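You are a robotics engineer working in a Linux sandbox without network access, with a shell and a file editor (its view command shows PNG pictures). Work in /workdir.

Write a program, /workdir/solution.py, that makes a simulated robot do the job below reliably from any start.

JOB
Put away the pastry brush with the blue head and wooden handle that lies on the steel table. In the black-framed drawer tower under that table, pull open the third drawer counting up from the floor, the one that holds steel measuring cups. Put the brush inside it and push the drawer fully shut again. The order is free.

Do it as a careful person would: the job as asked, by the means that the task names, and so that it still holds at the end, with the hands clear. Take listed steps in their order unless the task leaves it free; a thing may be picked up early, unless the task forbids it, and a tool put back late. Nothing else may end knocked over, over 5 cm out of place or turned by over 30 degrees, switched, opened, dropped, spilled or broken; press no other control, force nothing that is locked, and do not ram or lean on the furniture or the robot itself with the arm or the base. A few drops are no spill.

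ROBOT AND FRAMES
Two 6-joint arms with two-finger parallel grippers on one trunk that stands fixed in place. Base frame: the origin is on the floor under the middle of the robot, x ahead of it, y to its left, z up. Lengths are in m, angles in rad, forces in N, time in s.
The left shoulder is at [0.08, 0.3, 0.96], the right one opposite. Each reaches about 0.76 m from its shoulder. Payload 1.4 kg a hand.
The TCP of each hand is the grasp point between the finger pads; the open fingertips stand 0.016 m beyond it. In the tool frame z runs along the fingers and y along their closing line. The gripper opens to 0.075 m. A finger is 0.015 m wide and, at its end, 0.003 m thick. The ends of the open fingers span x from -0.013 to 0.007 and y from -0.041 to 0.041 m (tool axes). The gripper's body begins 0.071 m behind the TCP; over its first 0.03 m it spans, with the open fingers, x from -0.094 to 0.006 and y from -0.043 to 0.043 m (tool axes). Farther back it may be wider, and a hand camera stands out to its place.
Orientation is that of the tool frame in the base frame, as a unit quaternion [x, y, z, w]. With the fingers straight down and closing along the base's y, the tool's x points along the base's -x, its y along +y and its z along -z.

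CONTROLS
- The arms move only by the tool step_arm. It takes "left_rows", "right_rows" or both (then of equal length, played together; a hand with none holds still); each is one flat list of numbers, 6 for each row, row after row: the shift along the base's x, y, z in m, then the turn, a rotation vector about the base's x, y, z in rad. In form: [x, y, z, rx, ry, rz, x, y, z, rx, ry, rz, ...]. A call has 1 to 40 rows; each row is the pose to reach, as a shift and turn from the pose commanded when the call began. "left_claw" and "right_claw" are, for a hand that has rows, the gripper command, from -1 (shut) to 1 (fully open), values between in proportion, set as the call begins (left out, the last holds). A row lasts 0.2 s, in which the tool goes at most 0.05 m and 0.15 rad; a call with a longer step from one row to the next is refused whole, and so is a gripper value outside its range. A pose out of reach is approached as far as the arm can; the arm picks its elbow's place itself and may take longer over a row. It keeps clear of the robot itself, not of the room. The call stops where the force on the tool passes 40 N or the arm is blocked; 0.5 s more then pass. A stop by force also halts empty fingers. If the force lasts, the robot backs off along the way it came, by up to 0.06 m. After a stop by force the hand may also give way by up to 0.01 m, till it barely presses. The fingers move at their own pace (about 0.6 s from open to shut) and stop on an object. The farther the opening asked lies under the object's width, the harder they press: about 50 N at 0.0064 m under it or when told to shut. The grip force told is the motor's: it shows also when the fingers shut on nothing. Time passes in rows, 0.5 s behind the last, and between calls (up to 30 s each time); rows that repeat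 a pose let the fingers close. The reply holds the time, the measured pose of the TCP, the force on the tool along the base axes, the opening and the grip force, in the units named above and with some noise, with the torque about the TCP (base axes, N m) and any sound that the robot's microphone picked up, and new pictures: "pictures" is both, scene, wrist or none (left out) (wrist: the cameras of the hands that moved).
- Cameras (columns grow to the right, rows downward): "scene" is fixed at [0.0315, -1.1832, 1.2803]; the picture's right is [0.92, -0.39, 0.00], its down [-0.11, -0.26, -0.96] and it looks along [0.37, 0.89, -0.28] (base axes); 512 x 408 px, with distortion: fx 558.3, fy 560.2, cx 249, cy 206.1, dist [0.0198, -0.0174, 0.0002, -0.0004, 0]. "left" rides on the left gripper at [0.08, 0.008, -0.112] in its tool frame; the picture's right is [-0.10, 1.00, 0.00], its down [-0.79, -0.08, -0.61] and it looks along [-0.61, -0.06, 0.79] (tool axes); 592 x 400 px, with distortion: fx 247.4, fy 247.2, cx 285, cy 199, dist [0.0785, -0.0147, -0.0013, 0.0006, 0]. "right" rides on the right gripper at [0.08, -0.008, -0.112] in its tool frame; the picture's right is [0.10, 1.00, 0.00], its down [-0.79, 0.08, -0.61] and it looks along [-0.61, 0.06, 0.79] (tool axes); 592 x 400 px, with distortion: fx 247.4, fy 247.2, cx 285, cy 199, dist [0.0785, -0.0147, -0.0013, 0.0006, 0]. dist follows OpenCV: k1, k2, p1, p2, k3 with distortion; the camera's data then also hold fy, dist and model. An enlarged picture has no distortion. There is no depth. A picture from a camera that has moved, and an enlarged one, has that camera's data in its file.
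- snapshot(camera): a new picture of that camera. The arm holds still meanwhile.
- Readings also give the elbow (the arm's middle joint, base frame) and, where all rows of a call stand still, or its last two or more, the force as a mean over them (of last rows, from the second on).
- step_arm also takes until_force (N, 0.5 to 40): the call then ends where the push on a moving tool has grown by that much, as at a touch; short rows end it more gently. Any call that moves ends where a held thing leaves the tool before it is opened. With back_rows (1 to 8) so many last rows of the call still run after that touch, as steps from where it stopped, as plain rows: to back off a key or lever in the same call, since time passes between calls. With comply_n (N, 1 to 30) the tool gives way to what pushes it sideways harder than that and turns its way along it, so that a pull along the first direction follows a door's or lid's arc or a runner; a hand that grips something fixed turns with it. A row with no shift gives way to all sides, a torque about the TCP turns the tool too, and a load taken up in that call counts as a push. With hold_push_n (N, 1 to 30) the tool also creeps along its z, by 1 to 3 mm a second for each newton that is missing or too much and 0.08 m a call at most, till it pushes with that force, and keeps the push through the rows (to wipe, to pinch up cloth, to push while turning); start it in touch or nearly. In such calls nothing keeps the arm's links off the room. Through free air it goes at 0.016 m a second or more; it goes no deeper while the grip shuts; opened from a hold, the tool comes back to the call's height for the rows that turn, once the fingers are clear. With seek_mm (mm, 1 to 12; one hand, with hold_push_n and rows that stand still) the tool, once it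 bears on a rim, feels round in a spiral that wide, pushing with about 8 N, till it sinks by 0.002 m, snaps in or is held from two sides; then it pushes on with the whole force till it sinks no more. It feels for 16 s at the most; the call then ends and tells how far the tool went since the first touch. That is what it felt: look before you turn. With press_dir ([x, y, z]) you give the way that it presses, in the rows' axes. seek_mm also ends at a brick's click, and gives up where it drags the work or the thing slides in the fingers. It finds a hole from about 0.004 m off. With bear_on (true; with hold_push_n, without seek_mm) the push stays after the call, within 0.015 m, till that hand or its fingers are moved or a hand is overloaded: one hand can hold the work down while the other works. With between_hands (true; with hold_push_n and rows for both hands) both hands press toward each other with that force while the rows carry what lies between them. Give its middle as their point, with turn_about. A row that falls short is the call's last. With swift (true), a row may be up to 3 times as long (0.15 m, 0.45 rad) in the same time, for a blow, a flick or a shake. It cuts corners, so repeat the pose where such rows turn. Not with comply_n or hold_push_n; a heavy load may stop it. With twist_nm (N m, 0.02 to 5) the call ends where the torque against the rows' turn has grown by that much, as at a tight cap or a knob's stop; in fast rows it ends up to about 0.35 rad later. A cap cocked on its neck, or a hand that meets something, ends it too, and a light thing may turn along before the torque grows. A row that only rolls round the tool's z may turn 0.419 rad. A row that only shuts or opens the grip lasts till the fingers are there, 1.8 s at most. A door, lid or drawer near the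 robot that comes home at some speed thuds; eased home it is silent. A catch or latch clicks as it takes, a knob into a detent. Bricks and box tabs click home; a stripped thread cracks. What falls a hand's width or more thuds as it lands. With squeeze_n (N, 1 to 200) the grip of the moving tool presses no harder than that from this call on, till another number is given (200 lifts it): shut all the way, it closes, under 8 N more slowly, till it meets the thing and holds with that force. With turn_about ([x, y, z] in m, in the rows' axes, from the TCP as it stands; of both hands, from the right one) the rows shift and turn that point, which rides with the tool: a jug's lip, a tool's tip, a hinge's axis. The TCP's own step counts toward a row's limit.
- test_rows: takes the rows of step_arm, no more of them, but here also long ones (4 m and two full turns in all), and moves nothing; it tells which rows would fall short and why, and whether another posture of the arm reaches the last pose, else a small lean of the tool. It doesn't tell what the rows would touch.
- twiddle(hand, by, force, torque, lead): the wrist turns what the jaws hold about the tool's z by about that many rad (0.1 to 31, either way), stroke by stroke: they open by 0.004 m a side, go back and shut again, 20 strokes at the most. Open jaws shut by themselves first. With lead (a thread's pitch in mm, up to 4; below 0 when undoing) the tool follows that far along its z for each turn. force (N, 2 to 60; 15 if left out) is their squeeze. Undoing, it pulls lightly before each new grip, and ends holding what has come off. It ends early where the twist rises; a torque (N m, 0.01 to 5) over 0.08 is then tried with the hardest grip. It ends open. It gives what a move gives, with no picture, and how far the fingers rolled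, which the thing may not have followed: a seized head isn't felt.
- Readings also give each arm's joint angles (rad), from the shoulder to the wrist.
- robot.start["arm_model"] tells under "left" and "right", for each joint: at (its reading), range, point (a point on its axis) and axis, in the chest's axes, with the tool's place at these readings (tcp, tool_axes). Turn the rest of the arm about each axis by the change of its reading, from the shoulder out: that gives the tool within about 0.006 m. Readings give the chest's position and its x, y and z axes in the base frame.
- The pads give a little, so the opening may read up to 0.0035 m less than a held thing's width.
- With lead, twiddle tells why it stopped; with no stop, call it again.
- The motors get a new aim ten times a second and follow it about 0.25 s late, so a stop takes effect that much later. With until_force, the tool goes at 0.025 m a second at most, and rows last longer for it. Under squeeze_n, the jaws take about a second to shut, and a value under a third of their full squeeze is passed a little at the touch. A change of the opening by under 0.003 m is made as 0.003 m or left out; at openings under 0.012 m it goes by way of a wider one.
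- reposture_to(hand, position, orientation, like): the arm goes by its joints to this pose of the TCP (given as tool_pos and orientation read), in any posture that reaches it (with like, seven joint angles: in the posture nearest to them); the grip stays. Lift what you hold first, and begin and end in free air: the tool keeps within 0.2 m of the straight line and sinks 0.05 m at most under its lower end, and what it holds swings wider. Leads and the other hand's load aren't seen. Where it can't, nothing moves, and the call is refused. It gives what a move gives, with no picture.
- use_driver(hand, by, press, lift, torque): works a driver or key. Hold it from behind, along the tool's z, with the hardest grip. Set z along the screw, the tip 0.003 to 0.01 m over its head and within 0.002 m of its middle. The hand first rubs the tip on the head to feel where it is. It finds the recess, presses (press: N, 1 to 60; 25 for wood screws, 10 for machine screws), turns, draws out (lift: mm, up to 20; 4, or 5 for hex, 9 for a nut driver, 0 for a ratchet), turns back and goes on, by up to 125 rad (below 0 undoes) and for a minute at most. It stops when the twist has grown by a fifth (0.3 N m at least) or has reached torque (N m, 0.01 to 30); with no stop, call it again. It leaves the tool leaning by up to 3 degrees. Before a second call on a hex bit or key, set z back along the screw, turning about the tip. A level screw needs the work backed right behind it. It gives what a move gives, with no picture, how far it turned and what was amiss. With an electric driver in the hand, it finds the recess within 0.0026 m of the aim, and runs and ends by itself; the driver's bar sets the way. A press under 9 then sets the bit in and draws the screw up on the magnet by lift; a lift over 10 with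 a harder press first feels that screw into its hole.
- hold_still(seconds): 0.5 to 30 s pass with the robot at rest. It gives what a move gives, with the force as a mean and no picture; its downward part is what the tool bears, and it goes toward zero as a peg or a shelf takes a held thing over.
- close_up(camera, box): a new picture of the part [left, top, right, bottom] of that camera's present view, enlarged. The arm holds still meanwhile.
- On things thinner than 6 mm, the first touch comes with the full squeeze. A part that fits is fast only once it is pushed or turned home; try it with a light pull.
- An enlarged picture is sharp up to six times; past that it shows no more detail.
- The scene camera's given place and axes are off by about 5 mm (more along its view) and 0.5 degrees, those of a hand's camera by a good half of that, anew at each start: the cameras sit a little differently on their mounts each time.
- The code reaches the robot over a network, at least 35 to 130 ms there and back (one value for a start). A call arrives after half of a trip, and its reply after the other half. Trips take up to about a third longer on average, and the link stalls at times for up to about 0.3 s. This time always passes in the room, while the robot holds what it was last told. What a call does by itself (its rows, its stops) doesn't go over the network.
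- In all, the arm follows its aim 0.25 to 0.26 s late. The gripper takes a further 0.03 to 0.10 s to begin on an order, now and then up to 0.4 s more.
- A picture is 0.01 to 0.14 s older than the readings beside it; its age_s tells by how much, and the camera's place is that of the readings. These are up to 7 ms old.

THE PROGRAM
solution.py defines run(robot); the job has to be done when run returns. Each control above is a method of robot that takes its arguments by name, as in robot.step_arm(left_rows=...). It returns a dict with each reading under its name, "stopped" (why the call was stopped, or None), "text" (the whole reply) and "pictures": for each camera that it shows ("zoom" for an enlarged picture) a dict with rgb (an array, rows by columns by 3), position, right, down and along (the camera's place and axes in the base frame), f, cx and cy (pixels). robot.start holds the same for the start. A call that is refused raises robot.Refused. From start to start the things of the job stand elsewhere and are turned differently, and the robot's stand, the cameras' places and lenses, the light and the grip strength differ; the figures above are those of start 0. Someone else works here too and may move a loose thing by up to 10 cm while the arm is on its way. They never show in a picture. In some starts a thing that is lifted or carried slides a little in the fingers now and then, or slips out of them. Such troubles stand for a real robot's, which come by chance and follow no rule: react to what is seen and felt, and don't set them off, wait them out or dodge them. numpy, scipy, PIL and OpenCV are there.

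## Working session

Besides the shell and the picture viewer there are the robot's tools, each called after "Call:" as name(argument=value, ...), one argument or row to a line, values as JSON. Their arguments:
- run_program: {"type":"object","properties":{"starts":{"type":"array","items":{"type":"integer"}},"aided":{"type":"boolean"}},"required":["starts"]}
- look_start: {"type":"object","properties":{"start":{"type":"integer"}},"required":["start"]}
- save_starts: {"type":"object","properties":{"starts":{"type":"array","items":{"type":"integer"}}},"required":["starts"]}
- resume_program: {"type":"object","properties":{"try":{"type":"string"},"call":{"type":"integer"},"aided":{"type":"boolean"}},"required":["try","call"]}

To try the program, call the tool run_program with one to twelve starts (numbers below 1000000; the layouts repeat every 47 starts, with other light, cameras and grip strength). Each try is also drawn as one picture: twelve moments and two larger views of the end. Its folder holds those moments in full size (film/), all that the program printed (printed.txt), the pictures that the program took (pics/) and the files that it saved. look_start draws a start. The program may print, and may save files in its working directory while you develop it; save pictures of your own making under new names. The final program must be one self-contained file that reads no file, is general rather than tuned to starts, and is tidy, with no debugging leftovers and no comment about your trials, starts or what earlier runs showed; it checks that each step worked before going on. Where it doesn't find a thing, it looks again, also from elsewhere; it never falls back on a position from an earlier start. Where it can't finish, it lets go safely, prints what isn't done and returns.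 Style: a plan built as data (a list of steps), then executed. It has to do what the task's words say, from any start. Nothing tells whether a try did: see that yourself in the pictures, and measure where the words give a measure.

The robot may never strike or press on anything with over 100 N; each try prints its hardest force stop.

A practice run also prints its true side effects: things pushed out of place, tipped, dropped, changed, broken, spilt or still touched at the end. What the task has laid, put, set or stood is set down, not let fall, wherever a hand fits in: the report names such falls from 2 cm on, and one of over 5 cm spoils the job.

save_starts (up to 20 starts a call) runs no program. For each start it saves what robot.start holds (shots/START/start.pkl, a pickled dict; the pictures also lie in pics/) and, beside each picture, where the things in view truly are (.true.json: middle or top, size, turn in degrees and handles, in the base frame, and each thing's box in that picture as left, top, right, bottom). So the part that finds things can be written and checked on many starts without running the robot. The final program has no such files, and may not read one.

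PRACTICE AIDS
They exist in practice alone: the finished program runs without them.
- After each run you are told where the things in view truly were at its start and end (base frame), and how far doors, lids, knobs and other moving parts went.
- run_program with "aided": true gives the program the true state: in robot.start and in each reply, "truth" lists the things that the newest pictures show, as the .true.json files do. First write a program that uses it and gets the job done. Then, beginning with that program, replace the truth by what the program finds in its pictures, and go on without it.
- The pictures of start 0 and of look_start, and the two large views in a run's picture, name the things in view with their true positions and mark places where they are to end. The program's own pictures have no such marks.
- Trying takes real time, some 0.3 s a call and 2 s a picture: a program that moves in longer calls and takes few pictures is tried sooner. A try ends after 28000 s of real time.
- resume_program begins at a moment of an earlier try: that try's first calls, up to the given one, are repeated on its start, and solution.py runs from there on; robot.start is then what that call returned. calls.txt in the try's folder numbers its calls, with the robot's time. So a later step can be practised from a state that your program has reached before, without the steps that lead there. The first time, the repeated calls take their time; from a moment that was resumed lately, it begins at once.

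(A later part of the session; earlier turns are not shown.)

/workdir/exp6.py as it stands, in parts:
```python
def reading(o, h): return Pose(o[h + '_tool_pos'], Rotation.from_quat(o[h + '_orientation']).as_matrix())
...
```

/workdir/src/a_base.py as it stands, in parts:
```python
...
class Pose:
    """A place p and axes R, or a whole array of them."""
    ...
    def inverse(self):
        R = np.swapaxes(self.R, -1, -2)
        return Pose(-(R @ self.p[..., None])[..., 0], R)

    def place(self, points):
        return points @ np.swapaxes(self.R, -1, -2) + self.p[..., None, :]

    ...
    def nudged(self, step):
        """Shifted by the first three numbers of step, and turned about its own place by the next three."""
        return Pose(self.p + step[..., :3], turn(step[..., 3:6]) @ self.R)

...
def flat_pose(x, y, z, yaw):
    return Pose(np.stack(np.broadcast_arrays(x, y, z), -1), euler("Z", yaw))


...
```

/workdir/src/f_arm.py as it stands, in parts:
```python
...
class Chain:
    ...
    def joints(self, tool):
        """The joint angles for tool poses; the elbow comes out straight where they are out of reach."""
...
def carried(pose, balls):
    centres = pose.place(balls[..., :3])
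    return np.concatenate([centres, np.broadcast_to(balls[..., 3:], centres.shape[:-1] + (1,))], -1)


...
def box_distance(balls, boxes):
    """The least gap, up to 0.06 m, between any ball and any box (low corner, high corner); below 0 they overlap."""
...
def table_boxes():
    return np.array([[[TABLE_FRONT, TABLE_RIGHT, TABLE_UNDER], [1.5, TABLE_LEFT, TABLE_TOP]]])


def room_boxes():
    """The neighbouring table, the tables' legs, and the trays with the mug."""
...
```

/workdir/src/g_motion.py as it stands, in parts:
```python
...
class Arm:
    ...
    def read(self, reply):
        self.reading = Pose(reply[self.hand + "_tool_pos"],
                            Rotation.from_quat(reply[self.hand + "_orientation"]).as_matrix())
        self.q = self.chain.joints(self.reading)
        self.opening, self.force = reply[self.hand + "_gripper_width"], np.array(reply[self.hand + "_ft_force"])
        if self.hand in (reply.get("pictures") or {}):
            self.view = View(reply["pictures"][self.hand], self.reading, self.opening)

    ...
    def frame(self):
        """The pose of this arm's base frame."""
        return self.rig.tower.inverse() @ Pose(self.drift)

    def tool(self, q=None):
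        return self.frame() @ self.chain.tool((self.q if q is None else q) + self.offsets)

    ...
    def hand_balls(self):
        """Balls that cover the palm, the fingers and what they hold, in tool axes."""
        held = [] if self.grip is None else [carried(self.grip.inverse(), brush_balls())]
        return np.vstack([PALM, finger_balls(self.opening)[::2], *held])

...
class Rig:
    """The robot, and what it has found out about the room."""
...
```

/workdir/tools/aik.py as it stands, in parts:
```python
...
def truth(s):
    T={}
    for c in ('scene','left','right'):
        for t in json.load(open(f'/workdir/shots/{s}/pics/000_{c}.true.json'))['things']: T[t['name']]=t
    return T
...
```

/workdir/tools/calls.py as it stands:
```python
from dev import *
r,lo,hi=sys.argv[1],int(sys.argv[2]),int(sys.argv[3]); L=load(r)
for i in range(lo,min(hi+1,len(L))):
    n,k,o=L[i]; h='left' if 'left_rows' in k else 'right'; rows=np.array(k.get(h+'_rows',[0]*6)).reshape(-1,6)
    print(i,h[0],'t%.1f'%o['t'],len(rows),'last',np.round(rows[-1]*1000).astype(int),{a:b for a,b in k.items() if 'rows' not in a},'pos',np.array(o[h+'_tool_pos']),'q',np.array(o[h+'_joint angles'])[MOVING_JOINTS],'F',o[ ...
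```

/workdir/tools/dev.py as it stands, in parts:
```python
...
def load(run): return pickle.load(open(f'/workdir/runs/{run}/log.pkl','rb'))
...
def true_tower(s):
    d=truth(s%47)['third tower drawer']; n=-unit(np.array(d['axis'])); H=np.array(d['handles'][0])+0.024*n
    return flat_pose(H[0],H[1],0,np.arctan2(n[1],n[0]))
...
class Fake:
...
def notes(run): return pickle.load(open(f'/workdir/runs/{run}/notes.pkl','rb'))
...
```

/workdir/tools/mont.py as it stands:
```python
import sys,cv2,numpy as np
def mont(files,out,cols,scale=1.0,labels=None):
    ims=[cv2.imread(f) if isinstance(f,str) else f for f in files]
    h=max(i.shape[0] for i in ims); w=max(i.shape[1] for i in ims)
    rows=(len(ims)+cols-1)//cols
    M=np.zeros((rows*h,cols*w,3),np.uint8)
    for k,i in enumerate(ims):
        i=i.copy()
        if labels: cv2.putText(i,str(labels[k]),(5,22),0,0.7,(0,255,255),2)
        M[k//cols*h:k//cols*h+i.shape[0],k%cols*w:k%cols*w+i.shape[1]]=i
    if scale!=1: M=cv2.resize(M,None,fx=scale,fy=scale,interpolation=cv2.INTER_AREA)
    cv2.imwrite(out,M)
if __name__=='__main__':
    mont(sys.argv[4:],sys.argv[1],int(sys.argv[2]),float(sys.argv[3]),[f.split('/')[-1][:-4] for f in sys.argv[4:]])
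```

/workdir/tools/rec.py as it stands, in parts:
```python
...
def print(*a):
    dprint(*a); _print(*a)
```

```bash
cd /workdir/tools; python calls.py 030_start147 85 113 | cut -c1-250; python - <<'EOF'
from dev import *
L=load('030_start147')
for i,(n,k,o) in enumerate(L):
    for t in o.get('truth',[]):
        if t['name'] in('small tray','mug'): print(i,round(o['t']),t['name'],t['centre'],t['yaw'])
print(L[89][2]['text'][:1200])
EOF
ls ../runs/030_start147/film ../runs/030_start147/pics
```

```text
85 r t210.6 3 last [0 0 0 0 0 0] {'right_claw': 0.19200000000000017} pos [0.421 0.028 0.565] q [ 0.784  1.391  1.381 -0.023  1.881  0.738] F [-1.7, 0.5, 1.4] w 0.0447 0.1  
86 r t214.2 15 last [-17  -1 139  -1   3  -1] {} pos [0.403 0.022 0.693] q [0.801 0.96  1.656 0.15  1.88  0.75 ] F [3.2, 2.1, -2.1] w 0.0447 0.1  
87 r t219.0 16 last [  -7 -327  183  -42  504   15] {} pos [ 0.395 -0.303  0.885] q [-0.003  0.469  1.627  1.056  1.58   0.   ] F [-7.7, -0.1, -0.9] w 0.0447 0.0  
88 l t220.1 3 last [0 0 0 0 0 0] {'left_claw': 1.0} pos [0.399 0.304 0.884] q [-0.012  0.473  1.623  1.044  1.573 -0.003] F [-1.1, 0.4, 0.5] w 0.075 0.0  
89 l t223.1 13 last [ -31 -261 -172  -93 -485 -285] {} pos [0.402 0.151 0.815] q [0.506 0.468 1.939 0.459 1.855 0.248] F [2.8, -2.0, -1.2] w 0.075 0.1 stopped in row 9 (left hand): the force on the tool passed i 
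90 l t224.2 3 last [0 0 0 0 0 0] {'left_claw': 1.0} pos [0.402 0.15  0.815] q [0.508 0.468 1.939 0.459 1.85  0.248] F [1.6, -1.4, -1.2] w 0.075 0.0  
91 l t226.8 8 last [ -36 -111 -104 -257  -82 -120] {} pos [0.373 0.037 0.719] q [ 0.723  0.707  2.084 -0.133  1.733  0.398] F [0.1, 0.0, 1.1] w 0.075 0.1  
92 l t227.6 1 last [0 0 0 0 0 0] {'pictures': 'wrist'} pos [0.373 0.037 0.719] q [ 0.723  0.707  2.084 -0.133  1.733  0.398] F [0.3, 0.0, 1.9] w 0.075 0.0  
93 l t245.9 14 last [ 33 265 173 117 477 281] {} pos [0.395 0.299 0.884] q [-0.005  0.468  1.632  1.049  1.553 -0.007] F [-4.9, -1.7, -2.1] w 0.075 0.0  
94 r t247.3 3 last [0 0 0 0 0 0] {'right_claw': 1.0} pos [ 0.395 -0.303  0.885] q [-0.003  0.469  1.627  1.056  1.581  0.   ] F [-0.2, 0.4, 0.8] w 0.0747 0.1  
95 r t250.5 13 last [  82  126  230  -82 -670  763] {} pos [ 0.478 -0.177  1.107] q [ 0.351  0.305  1.047  1.155  1.628 -0.443] F [-0.2, -0.7, -2.7] w 0.0747 0.1  
96 r t251.3 1 last [0 0 0 0 0 0] {'pictures': 'wrist'} pos [ 0.478 -0.177  1.107] q [ 0.351  0.305  1.047  1.155  1.628 -0.443] F [0.0, -1.1, -1.7] w 0.0747 0.0  
97 r t255.1 15 last [ 100  -19  -39 -588 -225 1094] {} pos [ 0.574 -0.197  1.079] q [ 0.223  0.447  1.058  1.026  1.395 -1.808] F [-3.6, 0.1, -0.7] w 0.0747 0.0  
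98 r t255.9 1 last [0 0 0 0 0 0] {'pictures': 'wrist'} pos [ 0.574 -0.197  1.079] q [ 0.223  0.447  1.058  1.026  1.395 -1.808] F [-3.8, -0.3, -1.2] w 0.0747 0.0  
99 r t258.4 9 last [-126 -114   38  418    4 -399] {} pos [ 0.452 -0.31   1.11 ] q [-0.115 -0.112  1.634  0.895  1.108 -1.501] F [3.7, 0.5, 2.2] w 0.0747 0.0  
100 r t259.1 1 last [0 0 0 0 0 0] {'pictures': 'wrist'} pos [ 0.452 -0.31   1.11 ] q [-0.115 -0.112  1.634  0.895  1.108 -1.501] F [3.5, -0.1, 1.8] w 0.0747 0.0  
101 r t261.5 8 last [ -30   19  -19  327  197 -350] {} pos [ 0.421 -0.292  1.093] q [-0.084 -0.173  1.714  0.864  1.129 -0.946] F [2.1, -1.8, 2.0] w 0.0747 0.1  
102 r t262.3 1 last [0 0 0 0 0 0] {'pictures': 'wrist'} pos [ 0.421 -0.292  1.093] q [-0.084 -0.173  1.714  0.864  1.129 -0.946] F [1.6, -1.5, 2.3] w 0.0747 0.1  
103 r t266.5 16 last [ -24  -11 -210  -23  874 -984] {} pos [ 0.396 -0.301  0.887] q [0.    0.457 1.632 1.047 1.581 0.005] F [-2.5, -0.5, 0.4] w 0.0747 0.1  
104 l t267.6 3 last [0 0 0 0 0 0] {'left_claw': 1.0} pos [0.396 0.3   0.884] q [-0.007  0.471  1.628  1.049  1.553 -0.007] F [-3.9, -0.2, -2.3] w 0.075 0.1  
105 l t273.6 25 last [  112  -254   234   544  -980 -1949] {} pos [0.513 0.049 1.111] q [ 0.597  0.23   1.407  0.602  1.588 -1.545] F [0.6, 0.4, -2.0] w 0.075 0.0  
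106 l t274.4 1 last [0 0 0 0 0 0] {'pictures': 'wrist'} pos [0.513 0.049 1.111] q [ 0.597  0.23   1.407  0.602  1.588 -1.545] F [0.1, 0.7, -1.6] w 0.075 0.0  
107 l t281.8 32 last [  -42   -94     1  2143 -1324 -1859] {} pos [ 0.47  -0.043  1.122] q [0.641 0.26  1.361 0.576 1.655 1.62 ] F [-1.2, 2.4, -2.2] w 0.075 0.1  
108 l t282.6 1 last [0 0 0 0 0 0] {'pictures': 'wrist'} pos [ 0.47  -0.043  1.122] q [0.641 0.26  1.361 0.576 1.655 1.62 ] F [-1.5, 1.3, -1.4] w 0.075 0.0  
109 l t284.9 7 last [ -39   82   54   30  -18 -275] {} pos [0.434 0.035 1.168] q [0.424 0.112 1.318 0.817 1.286 1.306] F [-1.1, -0.5, -2.7] w 0.075 0.1  
110 l t285.6 1 last [0 0 0 0 0 0] {'pictures': 'wrist'} pos [0.434 0.035 1.168] q [0.424 0.112 1.318 0.817 1.286 1.306] F [-0.6, -1.0, -2.6] w 0.075 0.1  
111 l t292.9 32 last [  148    -3  -116 -1734  1775  1922] {} pos [0.578 0.034 1.062] q [ 0.471  0.459  1.285  0.538  1.311 -1.819] F [-1.8, 1.7, 0.2] w 0.075 0.0  
112 l t293.7 1 last [0 0 0 0 0 0] {'pictures': 'wrist'} pos [0.578 0.034 1.062] q [ 0.471  0.459  1.285  0.538  1.311 -1.819] F [-0.7, 0.6, 0.1] w 0.075 0.0  
113 l t295.0 3 last [0 0 0 0 0 0] {'left_claw': 1.0} pos [0.578 0.034 1.062] q [ 0.471  0.459  1.285  0.538  1.311 -1.819] F [-0.6, 0.5, 0.7] w 0.075 0.1  
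0 0 small tray [0.63, 0.331, 0.912] -93.0
0 0 mug [0.69, 0.272, 0.948] -90.0
1 2 small tray [0.63, 0.331, 0.912] -93.0
1 2 mug [0.69, 0.272, 0.948] -90.0
2 7 small tray [0.63, 0.331, 0.912] -93.0
2 7 mug [0.69, 0.272, 0.948] -90.0
3 8 small tray [0.63, 0.331, 0.912] -93.0
3 8 mug [0.69, 0.272, 0.948] -90.0
6 21 small tray [0.63, 0.331, 0.912] -93.0
6 21 mug [0.69, 0.272, 0.948] -90.0
7 22 small tray [0.63, 0.331, 0.912] -93.0
7 22 mug [0.69, 0.272, 0.948] -90.0
8 29 small tray [0.63, 0.331, 0.912] -93.0
8 29 mug [0.69, 0.272, 0.948] -90.0
9 29 small tray [0.63, 0.331, 0.912] -93.0
9 29 mug [0.69, 0.272, 0.948] -90.0
10 32 small tray [0.63, 0.331, 0.912] -93.0
10 32 mug [0.69, 0.272, 0.948] -90.0
11 33 small tray [0.63, 0.331, 0.912] -93.0
11 33 mug [0.69, 0.272, 0.948] -90.0
12 36 small tray [0.63, 0.331, 0.912] -93.0
12 36 mug [0.69, 0.272, 0.948] -90.0
13 42 small tray [0.63, 0.331, 0.912] -93.0
13 42 mug [0.69, 0.272, 0.948] -90.0
14 43 small tray [0.63, 0.331, 0.912] -93.0
14 43 mug [0.69, 0.272, 0.948] -90.0
15 45 small tray [0.63, 0.331, 0.912] -93.0
15 45 mug [0.69, 0.272, 0.948] -90.0
16 47 small tray [0.63, 0.331, 0.912] -93.0
16 47 mug [0.69, 0.272, 0.948] -90.0
17 48 small tray [0.63, 0.331, 0.912] -93.0
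17 48 mug [0.69, 0.272, 0.948] -90.0
18 50 small tray [0.63, 0.331, 0.912] -93.0
18 50 mug [0.69, 0.272, 0.948] -90.0
19 52 small tray [0.63, 0.331, 0.912] -93.0
19 52 mug [0.69, 0.272, 0.948] -90.0
20 53 small tray [0.63, 0.331, 0.912] -93.0
20 53 mug [0.69, 0.272, 0.948] -90.0
21 55 small tray [0.63, 0.331, 0.912] -93.0
21 55 mug [0.69, 0.272, 0.948] -90.0
22 56 small tray [0.63, 0.331, 0.912] -93.0
22 56 mug [0.69, 0.272, 0.948] -90.0
23 58 small tray [0.63, 0.331, 0.912] -93.0
23 58 mug [0.69, 0.272, 0.948] -90.0
24 64 small tray [0.63, 0.331, 0.912] -93.0
24 64 mug [0.69, 0.272, 0.948] -90.0
25 65 small tray [0.63, 0.331, 0.912] -93.0
25 65 mug [0.69, 0.272, 0.948] -90.0
26 67 small tray [0.63, 0.331, 0.912] -93.0
26 67 mug [0.69, 0.272, 0.948] -90.0
27 72 small tray [0.63, 0.331, 0.912] -93.0
27 72 mug [0.69, 0.272, 0.948] -90.0
28 73 small tray [0.63, 0.331, 0.912] -93.0
28 73 mug [0.69, 0.272, 0.948] -90.0
29 77 small tray [0.629, 0.33, 0.912] -93.0
30 78 small tray [0.629, 0.33, 0.912] -93.0
31 97 small tray [0.629, 0.33, 0.912] -93.0
31 97 mug [0.69, 0.272, 0.948] -90.0
32 99 small tray [0.629, 0.33, 0.912] -93.0
32 99 mug [0.69, 0.272, 0.948] -90.0
33 102 small tray [0.629, 0.33, 0.912] -93.0
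33 102 mug [0.69, 0.272, 0.948] -90.0
34 103 small tray [0.629, 0.33, 0.912] -93.0
34 103 mug [0.69, 0.272, 0.948] -90.0
35 105 small tray [0.629, 0.33, 0.912] -93.0
35 105 mug [0.69, 0.272, 0.948] -90.0
36 111 small tray [0.629, 0.33, 0.912] -93.0
36 111 mug [0.69, 0.272, 0.948] -90.0
37 111 small tray [0.629, 0.33, 0.912] -93.0
37 111 mug [0.69, 0.272, 0.948] -90.0
38 115 small tray [0.629, 0.33, 0.912] -93.0
38 115 mug [0.69, 0.272, 0.948] -90.0
39 116 small tray [0.629, 0.33, 0.912] -93.0
39 116 mug [0.69, 0.272, 0.948] -90.0
40 117 small tray [0.629, 0.33, 0.912] -93.0
40 117 mug [0.69, 0.272, 0.948] -90.0
41 119 small tray [0.629, 0.33, 0.912] -93.0
41 119 mug [0.69, 0.272, 0.948] -90.0
42 122 small tray [0.629, 0.33, 0.912] -93.0
42 122 mug [0.69, 0.272, 0.948] -90.0
43 123 small tray [0.629, 0.33, 0.912] -93.0
43 123 mug [0.69, 0.272, 0.948] -90.0
44 125 small tray [0.629, 0.33, 0.912] -93.0
44 125 mug [0.69, 0.272, 0.948] -90.0
45 131 small tray [0.629, 0.33, 0.912] -93.0
45 131 mug [0.69, 0.272, 0.948] -90.0
46 132 small tray [0.629, 0.33, 0.912] -93.0
46 132 mug [0.69, 0.272, 0.948] -90.0
47 134 small tray [0.629, 0.33, 0.912] -93.0
47 134 mug [0.69, 0.272, 0.948] -90.0
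48 136 small tray [0.629, 0.33, 0.912] -93.0
48 136 mug [0.69, 0.272, 0.948] -90.0
49 137 small tray [0.629, 0.33, 0.912] -93.0
49 137 mug [0.69, 0.272, 0.948] -90.0
50 138 small tray [0.629, 0.33, 0.912] -93.0
50 138 mug [0.69, 0.272, 0.948] -90.0
51 140 small tray [0.629, 0.33, 0.912] -93.0
51 140 mug [0.69, 0.272, 0.948] -90.0
52 140 small tray [0.629, 0.33, 0.912] -93.0
52 140 mug [0.69, 0.272, 0.948] -90.0
53 142 small tray [0.629, 0.33, 0.912] -93.0
53 142 mug [0.69, 0.272, 0.948] -90.0
54 144 small tray [0.629, 0.33, 0.912] -93.0
54 144 mug [0.69, 0.272, 0.948] -90.0
55 145 small tray [0.629, 0.33, 0.912] -93.0
55 145 mug [0.69, 0.272, 0.948] -90.0
56 147 small tray [0.629, 0.33, 0.912] -93.0
56 147 mug [0.69, 0.272, 0.948] -90.0
57 151 small tray [0.629, 0.33, 0.912] -93.0
57 151 mug [0.69, 0.272, 0.948] -90.0
58 153 small tray [0.629, 0.33, 0.912] -93.0
58 153 mug [0.69, 0.272, 0.948] -90.0
59 155 small tray [0.629, 0.33, 0.912] -93.0
59 155 mug [0.69, 0.272, 0.948] -90.0
60 156 small tray [0.629, 0.33, 0.912] -93.0
60 156 mug [0.69, 0.272, 0.948] -90.0
61 158 small tray [0.629, 0.33, 0.912] -93.0
61 158 mug [0.69, 0.272, 0.948] -90.0
62 161 small tray [0.629, 0.33, 0.912] -93.0
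62 161 mug [0.69, 0.272, 0.948] -90.0
63 162 small tray [0.629, 0.33, 0.912] -93.0
63 162 mug [0.69, 0.272, 0.948] -90.0
64 165 small tray [0.629, 0.33, 0.912] -93.0
64 165 mug [0.69, 0.272, 0.948] -90.0
65 166 small tray [0.629, 0.33, 0.912] -93.0
65 166 mug [0.69, 0.272, 0.948] -90.0
66 168 small tray [0.629, 0.33, 0.912] -93.0
66 168 mug [0.69, 0.272, 0.948] -90.0
67 168 small tray [0.629, 0.33, 0.912] -93.0
67 168 mug [0.69, 0.272, 0.948] -90.0
68 170 small tray [0.629, 0.33, 0.912] -93.0
68 170 mug [0.69, 0.272, 0.948] -90.0
69 171 small tray [0.629, 0.33, 0.912] -93.0
69 171 mug [0.69, 0.272, 0.948] -90.0
70 173 small tray [0.629, 0.33, 0.912] -93.0
70 173 mug [0.69, 0.272, 0.948] -90.0
71 174 small tray [0.629, 0.33, 0.912] -93.0
71 174 mug [0.69, 0.272, 0.948] -90.0
72 176 small tray [0.629, 0.33, 0.912] -93.0
72 176 mug [0.69, 0.272, 0.948] -90.0
73 178 small tray [0.629, 0.33, 0.912] -93.0
73 178 mug [0.69, 0.272, 0.948] -90.0
74 181 small tray [0.629, 0.33, 0.912] -93.0
74 181 mug [0.69, 0.272, 0.948] -90.0
75 193 small tray [0.629, 0.33, 0.912] -93.0
75 193 mug [0.69, 0.272, 0.948] -90.0
76 195 small tray [0.629, 0.33, 0.912] -93.0
76 195 mug [0.69, 0.272, 0.948] -90.0
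77 196 small tray [0.629, 0.33, 0.912] -93.0
77 196 mug [0.69, 0.272, 0.948] -90.0
78 198 small tray [0.629, 0.33, 0.912] -93.0
78 198 mug [0.69, 0.272, 0.948] -90.0
79 199 small tray [0.629, 0.33, 0.912] -93.0
79 199 mug [0.69, 0.272, 0.948] -90.0
80 202 small tray [0.629, 0.33, 0.912] -93.0
80 202 mug [0.69, 0.272, 0.948] -90.0
81 204 small tray [0.629, 0.33, 0.912] -93.0
81 204 mug [0.69, 0.272, 0.948] -90.0
82 205 small tray [0.629, 0.33, 0.912] -93.0
82 205 mug [0.69, 0.272, 0.948] -90.0
83 209 small tray [0.629, 0.33, 0.912] -93.0
83 209 mug [0.69, 0.272, 0.948] -90.0
84 209 small tray [0.629, 0.33, 0.912] -93.0
84 209 mug [0.69, 0.272, 0.948] -90.0
85 211 small tray [0.629, 0.33, 0.912] -93.0
85 211 mug [0.69, 0.272, 0.948] -90.0
86 214 small tray [0.629, 0.33, 0.912] -93.0
86 214 mug [0.69, 0.272, 0.948] -90.0
87 219 small tray [0.629, 0.33, 0.912] -93.0
87 219 mug [0.69, 0.272, 0.948] -90.0
88 220 small tray [0.629, 0.33, 0.912] -93.0
88 220 mug [0.69, 0.272, 0.948] -90.0
89 223 small tray [0.618, 0.259, 0.912] -68.0
89 223 mug [0.697, 0.231, 0.948] -65.0
90 224 small tray [0.618, 0.259, 0.912] -68.0
90 224 mug [0.697, 0.231, 0.948] -65.0
91 227 small tray [0.618, 0.259, 0.912] -68.0
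91 227 mug [0.697, 0.231, 0.948] -65.0
92 228 small tray [0.618, 0.259, 0.912] -68.0
92 228 mug [0.697, 0.231, 0.948] -65.0
93 246 small tray [0.634, 0.286, 0.921] -79.0
93 246 mug [0.709, 0.244, 0.952] -76.0
94 247 small tray [0.634, 0.286, 0.921] -79.0
94 247 mug [0.709, 0.244, 0.952] -76.0
95 250 small tray [0.635, 0.286, 0.921] -79.0
95 250 mug [0.709, 0.244, 0.952] -76.0
96 251 small tray [0.635, 0.286, 0.921] -79.0
96 251 mug [0.709, 0.244, 0.952] -76.0
97 255 small tray [0.635, 0.286, 0.921] -79.0
97 255 mug [0.709, 0.244, 0.952] -76.0
98 256 small tray [0.635, 0.286, 0.921] -79.0
98 256 mug [0.709, 0.244, 0.952] -76.0
99 258 small tray [0.635, 0.286, 0.921] -79.0
99 258 mug [0.709, 0.244, 0.952] -76.0
100 259 small tray [0.635, 0.286, 0.921] -79.0
100 259 mug [0.709, 0.244, 0.952] -76.0
101 262 small tray [0.635, 0.286, 0.921] -79.0
101 262 mug [0.709, 0.244, 0.952] -76.0
102 262 small tray [0.635, 0.286, 0.921] -79.0
102 262 mug [0.709, 0.244, 0.952] -76.0
103 266 small tray [0.635, 0.287, 0.921] -79.0
103 266 mug [0.709, 0.244, 0.952] -76.0
104 268 small tray [0.635, 0.287, 0.921] -79.0
104 268 mug [0.709, 0.244, 0.952] -76.0
105 274 small tray [0.66, 0.22, 0.912] -67.0
105 274 mug [0.761, 0.187, 0.948] -42.0
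106 274 small tray [0.66, 0.22, 0.912] -67.0
106 274 mug [0.761, 0.187, 0.948] -42.0
107 282 small tray [0.66, 0.22, 0.912] -67.0
107 282 mug [0.761, 0.187, 0.948] -42.0
108 283 small tray [0.66, 0.22, 0.912] -67.0
108 283 mug [0.761, 0.187, 0.948] -42.0
109 285 small tray [0.66, 0.22, 0.912] -67.0
109 285 mug [0.761, 0.187, 0.948] -42.0
110 286 small tray [0.66, 0.22, 0.912] -67.0
110 286 mug [0.761, 0.187, 0.948] -42.0
111 293 small tray [0.66, 0.22, 0.912] -67.0
111 293 mug [0.761, 0.187, 0.948] -42.0
112 294 small tray [0.66, 0.22, 0.912] -67.0
112 294 mug [0.761, 0.187, 0.948] -42.0
113 295 small tray [0.66, 0.22, 0.912] -67.0
113 295 mug [0.761, 0.187, 0.948] -42.0
114 302 small tray [0.66, 0.22, 0.912] -67.0
114 302 mug [0.761, 0.187, 0.948] -42.0
115 302 small tray [0.66, 0.22, 0.912] -67.0
115 302 mug [0.761, 0.187, 0.948] -42.0
116 306 small tray [0.66, 0.22, 0.912] -67.0
116 306 mug [0.761, 0.187, 0.948] -42.0
117 308 small tray [0.66, 0.22, 0.912] -67.0
118 314 small tray [0.66, 0.22, 0.912] -67.0
118 314 mug [0.761, 0.187, 0.948] -42.0
119 317 small tray [0.66, 0.22, 0.912] -67.0
119 317 mug [0.761, 0.187, 0.948] -42.0
120 319 small tray [0.66, 0.22, 0.912] -67.0
120 319 mug [0.761, 0.187, 0.948] -42.0
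121 321 small tray [0.66, 0.22, 0.912] -67.0
121 321 mug [0.761, 0.187, 0.948] -42.0
122 323 small tray [0.66, 0.22, 0.912] -67.0
122 323 mug [0.761, 0.187, 0.948] -42.0
123 325 small tray [0.66, 0.22, 0.912] -67.0
123 325 mug [0.761, 0.187, 0.948] -42.0
124 328 small tray [0.66, 0.22, 0.912] -67.0
124 328 mug [0.761, 0.187, 0.948] -42.0
125 330 small tray [0.66, 0.22, 0.912] -67.0
125 330 mug [0.761, 0.187, 0.948] -42.0
126 333 small tray [0.66, 0.22, 0.912] -67.0
126 333 mug [0.761, 0.187, 0.948] -42.0
127 335 small tray [0.66, 0.22, 0.912] -67.0
127 335 mug [0.761, 0.187, 0.948] -42.0
128 338 small tray [0.66, 0.22, 0.912] -67.0
128 338 mug [0.761, 0.187, 0.948] -42.0
129 340 small tray [0.66, 0.22, 0.912] -67.0
129 340 mug [0.761, 0.187, 0.948] -42.0
130 343 small tray [0.66, 0.22, 0.912] -67.0
130 343 mug [0.761, 0.187, 0.948] -42.0
131 346 small tray [0.66, 0.22, 0.912] -67.0
131 346 mug [0.761, 0.187, 0.948] -42.0
132 349 small tray [0.66, 0.22, 0.912] -67.0
132 349 mug [0.761, 0.187, 0.948] -42.0
133 351 small tray [0.66, 0.22, 0.912] -67.0
133 351 mug [0.761, 0.187, 0.948] -42.0
134 354 small tray [0.66, 0.22, 0.912] -67.0
134 354 mug [0.761, 0.187, 0.948] -42.0
135 357 small tray [0.66, 0.22, 0.912] -67.0
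135 357 mug [0.761, 0.187, 0.948] -42.0
136 360 small tray [0.66, 0.22, 0.912] -67.0
136 360 mug [0.761, 0.187, 0.948] -42.0
137 363 small tray [0.66, 0.22, 0.912] -67.0
137 363 mug [0.761, 0.187, 0.948] -42.0
138 366 small tray [0.66, 0.22, 0.912] -67.0
138 366 mug [0.761, 0.187, 0.948] -42.0
139 369 small tray [0.66, 0.22, 0.912] -67.0
139 369 mug [0.761, 0.187, 0.948] -42.0
140 372 small tray [0.66, 0.22, 0.912] -67.0
140 372 mug [0.761, 0.187, 0.948] -42.0
141 374 small tray [0.66, 0.22, 0.912] -67.0
141 374 mug [0.761, 0.187, 0.948] -42.0
142 378 small tray [0.66, 0.22, 0.912] -67.0
142 378 mug [0.761, 0.187, 0.948] -42.0
143 379 small tray [0.66, 0.22, 0.912] -67.0
143 379 mug [0.761, 0.187, 0.948] -42.0
144 381 small tray [0.66, 0.22, 0.912] -67.0
144 381 mug [0.761, 0.187, 0.948] -42.0
145 384 small tray [0.66, 0.22, 0.912] -67.0
145 384 mug [0.761, 0.187, 0.948] -42.0
146 384 small tray [0.66, 0.22, 0.912] -67.0
146 384 mug [0.761, 0.187, 0.948] -42.0
147 395 small tray [0.66, 0.22, 0.912] -67.0
147 395 mug [0.761, 0.187, 0.948] -42.0
t: 223.1
left_tool_pos: [0.4018, 0.1515, 0.8149]
left_orientation: [0.107, 0.975, 0.08, 0.178]
left_ft_force: [2.8, -2.0, -1.2]
left_moment: [0.08, 0.06, 0.09]
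left_gripper_width: 0.075
left_grip_force: 0.1
left_joint angles: [0.506, 0.468, 0.0, 1.939, 0.459, 1.855, 0.248]
left_elbow: [0.182, 0.2319, 1.196]
right_tool_pos: [0.3953, -0.3029, 0.8848]
right_orientation: [0.002, 1.0, -0.005, -0.004]
right_ft_force: [0.0, 1.1, -0.4]
right_moment: [0.04, 0.0, 0.01]
right_gripper_width: 0.0447
right_grip_force: 0.1
right_joint angles: [-0.003, 0.469, 0.0, 1.627, 1.056, 1.581, 0.0]
right_elbow: [0.199, -0.2999, 1.196]
left joints allow a turn about the tool's z of: [2.443, -1.745]
chest position: [0.0002, 0.0, 0.9601]
chest axes: [[1.0, 0.0, 0.0], [0.0, 1.0, 0.0], [0.0, 0.0, 1.0]]
stops so far: 1, the hardest at 40 N
stopped in row 9 (left hand): the force on the tool passed its limit at 40 N (the readings are from after the stop); the commanded pose is now the measured one
../runs/030_start147/film:
00_0s.png
01_21s.png
02_42s.png
03_72s.png
04_103s.png
05_125s.png
06_151s.png
07_181s.png
08_219s.png
09_293s.png
10_351s.png
11_395s.png

../runs/030_start147/pics:
000_left.json
000_left.png
000_right.json
000_right.png
000_scene.json
000_scene.png
004_left.json
004_left.png
007_left.json
007_left.png
013_right.json
013_right.png
015_right.json
015_right.png
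020_right.json
020_right.png
041_left.json
041_left.png
047_right.json
047_right.png
051_right.json
051_right.png
054_right.json
054_right.png
058_right.json
058_right.png
062_right.json
062_right.png
069_right.json
069_right.png
079_right.json
079_right.png
083_right.json
083_right.png
087_right.json
087_right.png
100_right.json
100_right.png
108_right.json
108_right.png
117_left.json
117_left.png
122_right.json
122_right.png
124_right.json
124_right.png
126_right.json
126_right.png
129_right.json
129_right.png
134_left.json
134_left.png
136_left.json
136_left.png
138_left.json
138_left.png
141_left.json
141_left.png
144_left.json
144_left.png
179_left.json
179_left.png
```

```bash
cd /workdir; python - <<'EOF'
import cv2,numpy as np
r='runs/030_start147/'
a=[cv2.imread(r+p) for p in ['film/00_0s.png','film/08_219s.png','pics/000_scene.png','pics/000_left.png']]
print([x.shape for x in a])
a=[cv2.resize(x,(700,int(700*x.shape[0]/x.shape[1]))) for x in a]
def pad(x,h): return np.vstack([x,np.zeros((h-x.shape[0],700,3),np.uint8)])
h1=max(a[0].shape[0],a[1].shape[0]);h2=max(a[2].shape[0],a[3].shape[0])
cv2.imwrite('view/a.png',np.vstack([np.hstack([pad(a[0],h1),pad(a[1],h1)]),np.hstack([pad(a[2],h2),pad(a[3],h2)])]))
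EOF
```

```text
[(400, 640, 3), (400, 640, 3), (408, 512, 3), (400, 592, 3)]
```

View /workdir/view/a.png

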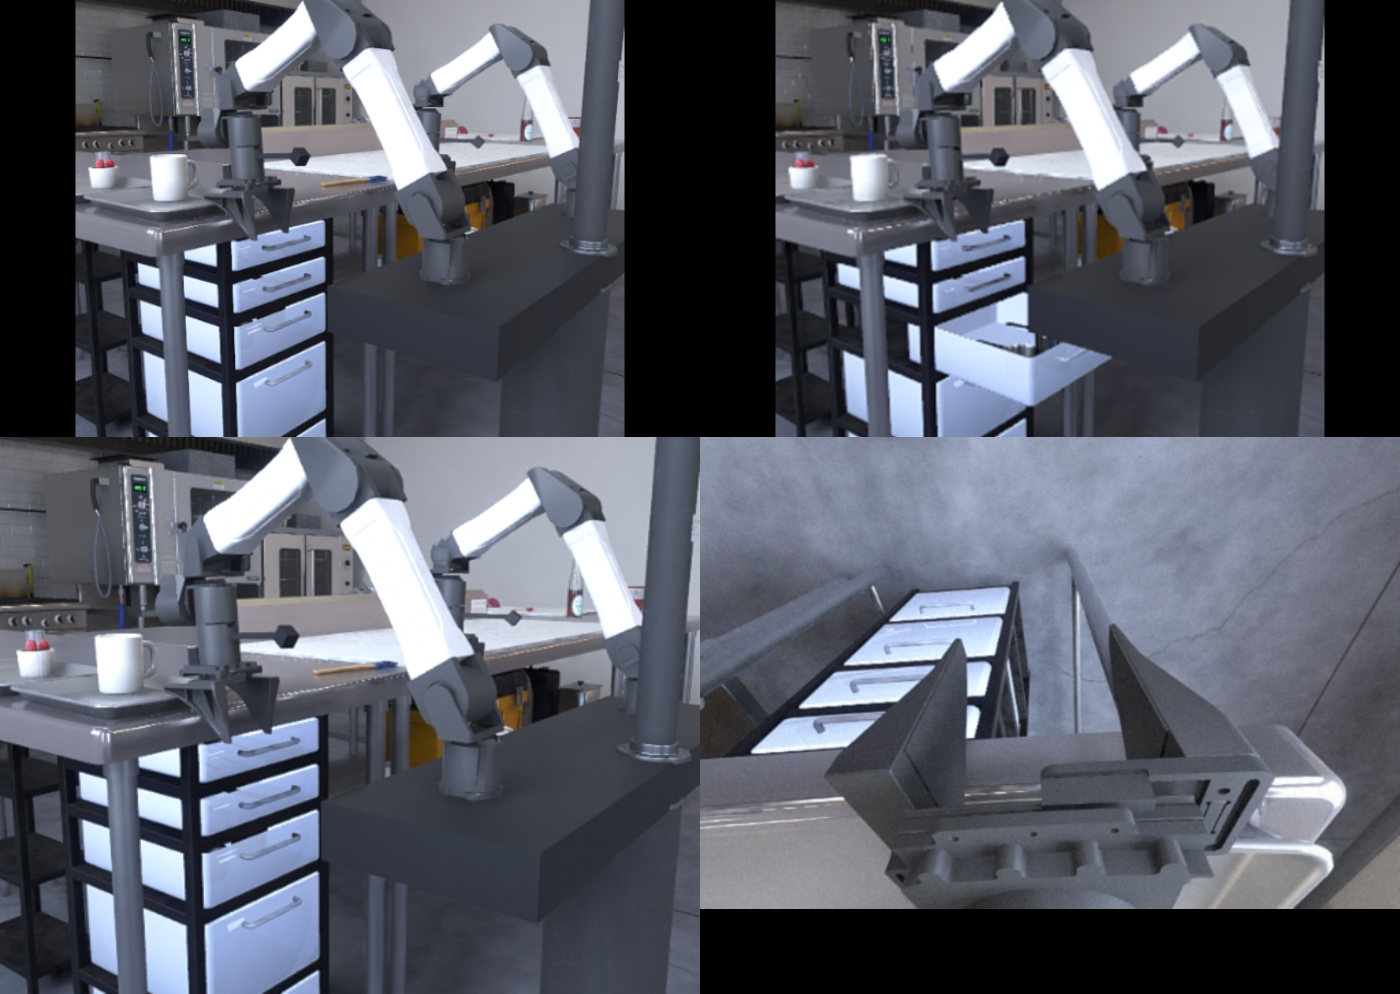

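```bash
cd /workdir/tools; python - <<'EOF'
from dev import *
L=load('030_start147'); N=notes('030_start147')
print([t for t in L[0][2]['truth'] if t['name']=='small tray'])
n=[n for n in N if n['hand']=='left' and n['i']<88][-1]; nl=[n for n in N if n['i']<88][-1]
rig=Rig(Fake(L[0][2])); rig.tower=Pose(*n['tower']); rig.slide=0.264
a=rig.arms[0]; a.offsets=n['off']; a.drift=n['drift']; print(np.degrees(a.offsets),a.drift, rig.tower.p,np.degrees(rig.tower.yaw), true_tower(147).p)
for i in (28,88,92,104):
    a.read(L[i][2]); 
    j=i+1
    rows=np.array(L[j][1]['left_rows']).reshape(-1,6)
    poses=a.reading.nudged(rows); q=a.chain.joints(poses)
    q=np.vstack([a.q,q])
    balls=carried(a.frame(),a.chain.balls(q+a.offsets,a.hand_balls()))
    print(j,'pan',np.round(1000*box_distance(balls,room_boxes()[3:4])).astype(int),'table',np.round(1000*box_distance(balls,table_boxes())).astype(int))
    print(np.round(a.tool(q).p[:7]*1000).astype(int).tolist())
EOF
```

```text
[{'name': 'small tray', 'centre': [0.63, 0.331, 0.912], 'size': [0.235, 0.27, 0.024], 'yaw': -93.0, 'tilt': 0, 'foot_top_z': [0.9, 0.924]}]
[-0.02   0.507  1.197  3.337  0.224 -0.301] [0.02  0.003 0.003] [0.621 0.04  0.   ] 0.2575254168059208 [0.623 0.036 0.   ]
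29 pan [13 20 29 42 28 20 19 36 60 60 60 60 60 60 60] table [20 18 15 26 25 21 21 23 26 29 34 46 53 57 57]
[[-222, 267, 884], [-231, 254, 880], [-250, 229, 874], [-271, 207, 868], [-279, 191, 851], [-273, 167, 829], [-270, 141, 810]]
89 pan [13 17 26 23 19 21 34 52 60 60 60 60 60 60] table [20 11 10 23 24 25 28 28 27 30 42 50 55 55]
[[-222, 267, 884], [-232, 259, 874], [-253, 238, 862], [-278, 220, 851], [-278, 198, 833], [-274, 174, 815], [-272, 147, 798]]
93 pan [60 60 60 60 60 48 36 33 39 34 27 17 13 13 13] table [49 37 32 32 30 33 31 25 22 13 24 22 19 19 19]
[[-247, 17, 711], [-239, 18, 723], [-243, 39, 737], [-251, 63, 750], [-256, 87, 766], [-264, 111, 785], [-268, 134, 802]]
105 pan [16 14 14 24 20 25 23 24 23 29 34 42 51 52 53 56 60 60 60 60 60 60 60 60 60 60] table [22 21 21 23 23 21 23 32 45 56 58 60 60 60 60 60 60 60 60 60 60 60 60 60 60 60]
[[-225, 263, 884], [-222, 257, 889], [-213, 251, 897], [-204, 246, 906], [-195, 241, 915], [-186, 236, 925], [-177, 230, 936]]
```

```bash
cd /workdir/tools; python - <<'EOF'
from dev import *
import os
rows=[];mugs=[]
for s in range(37):
    try: T=truth(s)
    except Exception as e: print(s,'none'); continue
    tw=true_tower(s).inverse()
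    if 'small tray' in T:
        t=T['small tray']; P=tw@flat_pose(*t['centre'],np.radians(t['yaw'])); c=P.place(np.array([[a*t['size'][0]/2,b*t['size'][1]/2,0] for a in(1,-1) for b in (1,-1)]))
        rows.append([s,round(true_tower(s).p[0],3),*np.round(c.min(0)[:2],3),*np.round(c.max(0)[:2],3)])
    if 'mug' in T:
        t=T['mug']; P=tw@flat_pose(*t['centre'],np.radians(t['yaw'])); mugs.append([*P.p[:2],*t['size']])
print(np.array(rows)); m=np.array(mugs); print(m.min(0),m.max(0))
print(sorted({k for s in range(37) for k in truth(s)}))
EOF
```

```text
[[ 0.     0.623 -0.083  0.225  0.199  0.473]
 [ 1.     0.673 -0.134  0.141  0.148  0.389]
 [ 2.     0.623 -0.034  0.225  0.248  0.473]
 [ 3.     0.623  0.065  0.225  0.347  0.473]
 [ 4.     0.673 -0.01   0.225  0.272  0.473]
 [ 5.     0.623 -0.044  0.225  0.238  0.473]
 [ 6.     0.623 -0.134  0.171  0.148  0.419]
 [ 7.     0.623  0.047  0.225  0.329  0.473]
 [ 8.     0.673 -0.134  0.155  0.148  0.403]
 [ 9.     0.673 -0.08   0.225  0.202  0.473]
 [10.     0.673 -0.055  0.225  0.227  0.473]
 [11.     0.623  0.026  0.225  0.308  0.473]
 [12.     0.623 -0.08   0.225  0.202  0.473]
 [14.     0.623 -0.027  0.225  0.255  0.473]
 [15.     0.673 -0.04   0.225  0.242  0.473]
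 [16.     0.673 -0.134  0.133  0.148  0.381]
 [17.     0.673 -0.134  0.171  0.148  0.419]
 [18.     0.623 -0.134  0.144  0.148  0.392]
 [20.     0.723 -0.095  0.225  0.187  0.473]
 [21.     0.673 -0.134  0.192  0.148  0.44 ]
 [22.     0.673 -0.134  0.147  0.148  0.395]
 [23.     0.623 -0.071  0.225  0.211  0.473]
 [24.     0.623 -0.006  0.225  0.276  0.473]
 [26.     0.673 -0.134  0.151  0.148  0.399]
 [27.     0.623 -0.081  0.225  0.201  0.473]
 [28.     0.623  0.009  0.225  0.291  0.473]
 [29.     0.623 -0.012  0.225  0.27   0.473]
 [30.     0.673 -0.028  0.225  0.254  0.473]
 [31.     0.673 -0.134  0.153  0.148  0.401]
 [32.     0.673 -0.134  0.144  0.148  0.392]
 [33.     0.623 -0.051  0.225  0.231  0.473]
 [34.     0.623 -0.045  0.225  0.237  0.473]
 [36.     0.623  0.002  0.225  0.284  0.473]]
[0.067 0.198 0.109 0.07  0.088] [0.21  0.29  0.109 0.07  0.088]
['glass jar', 'inside of the third tower drawer', 'mug', 'pastry brush', 'small tray', 'third tower drawer']
```

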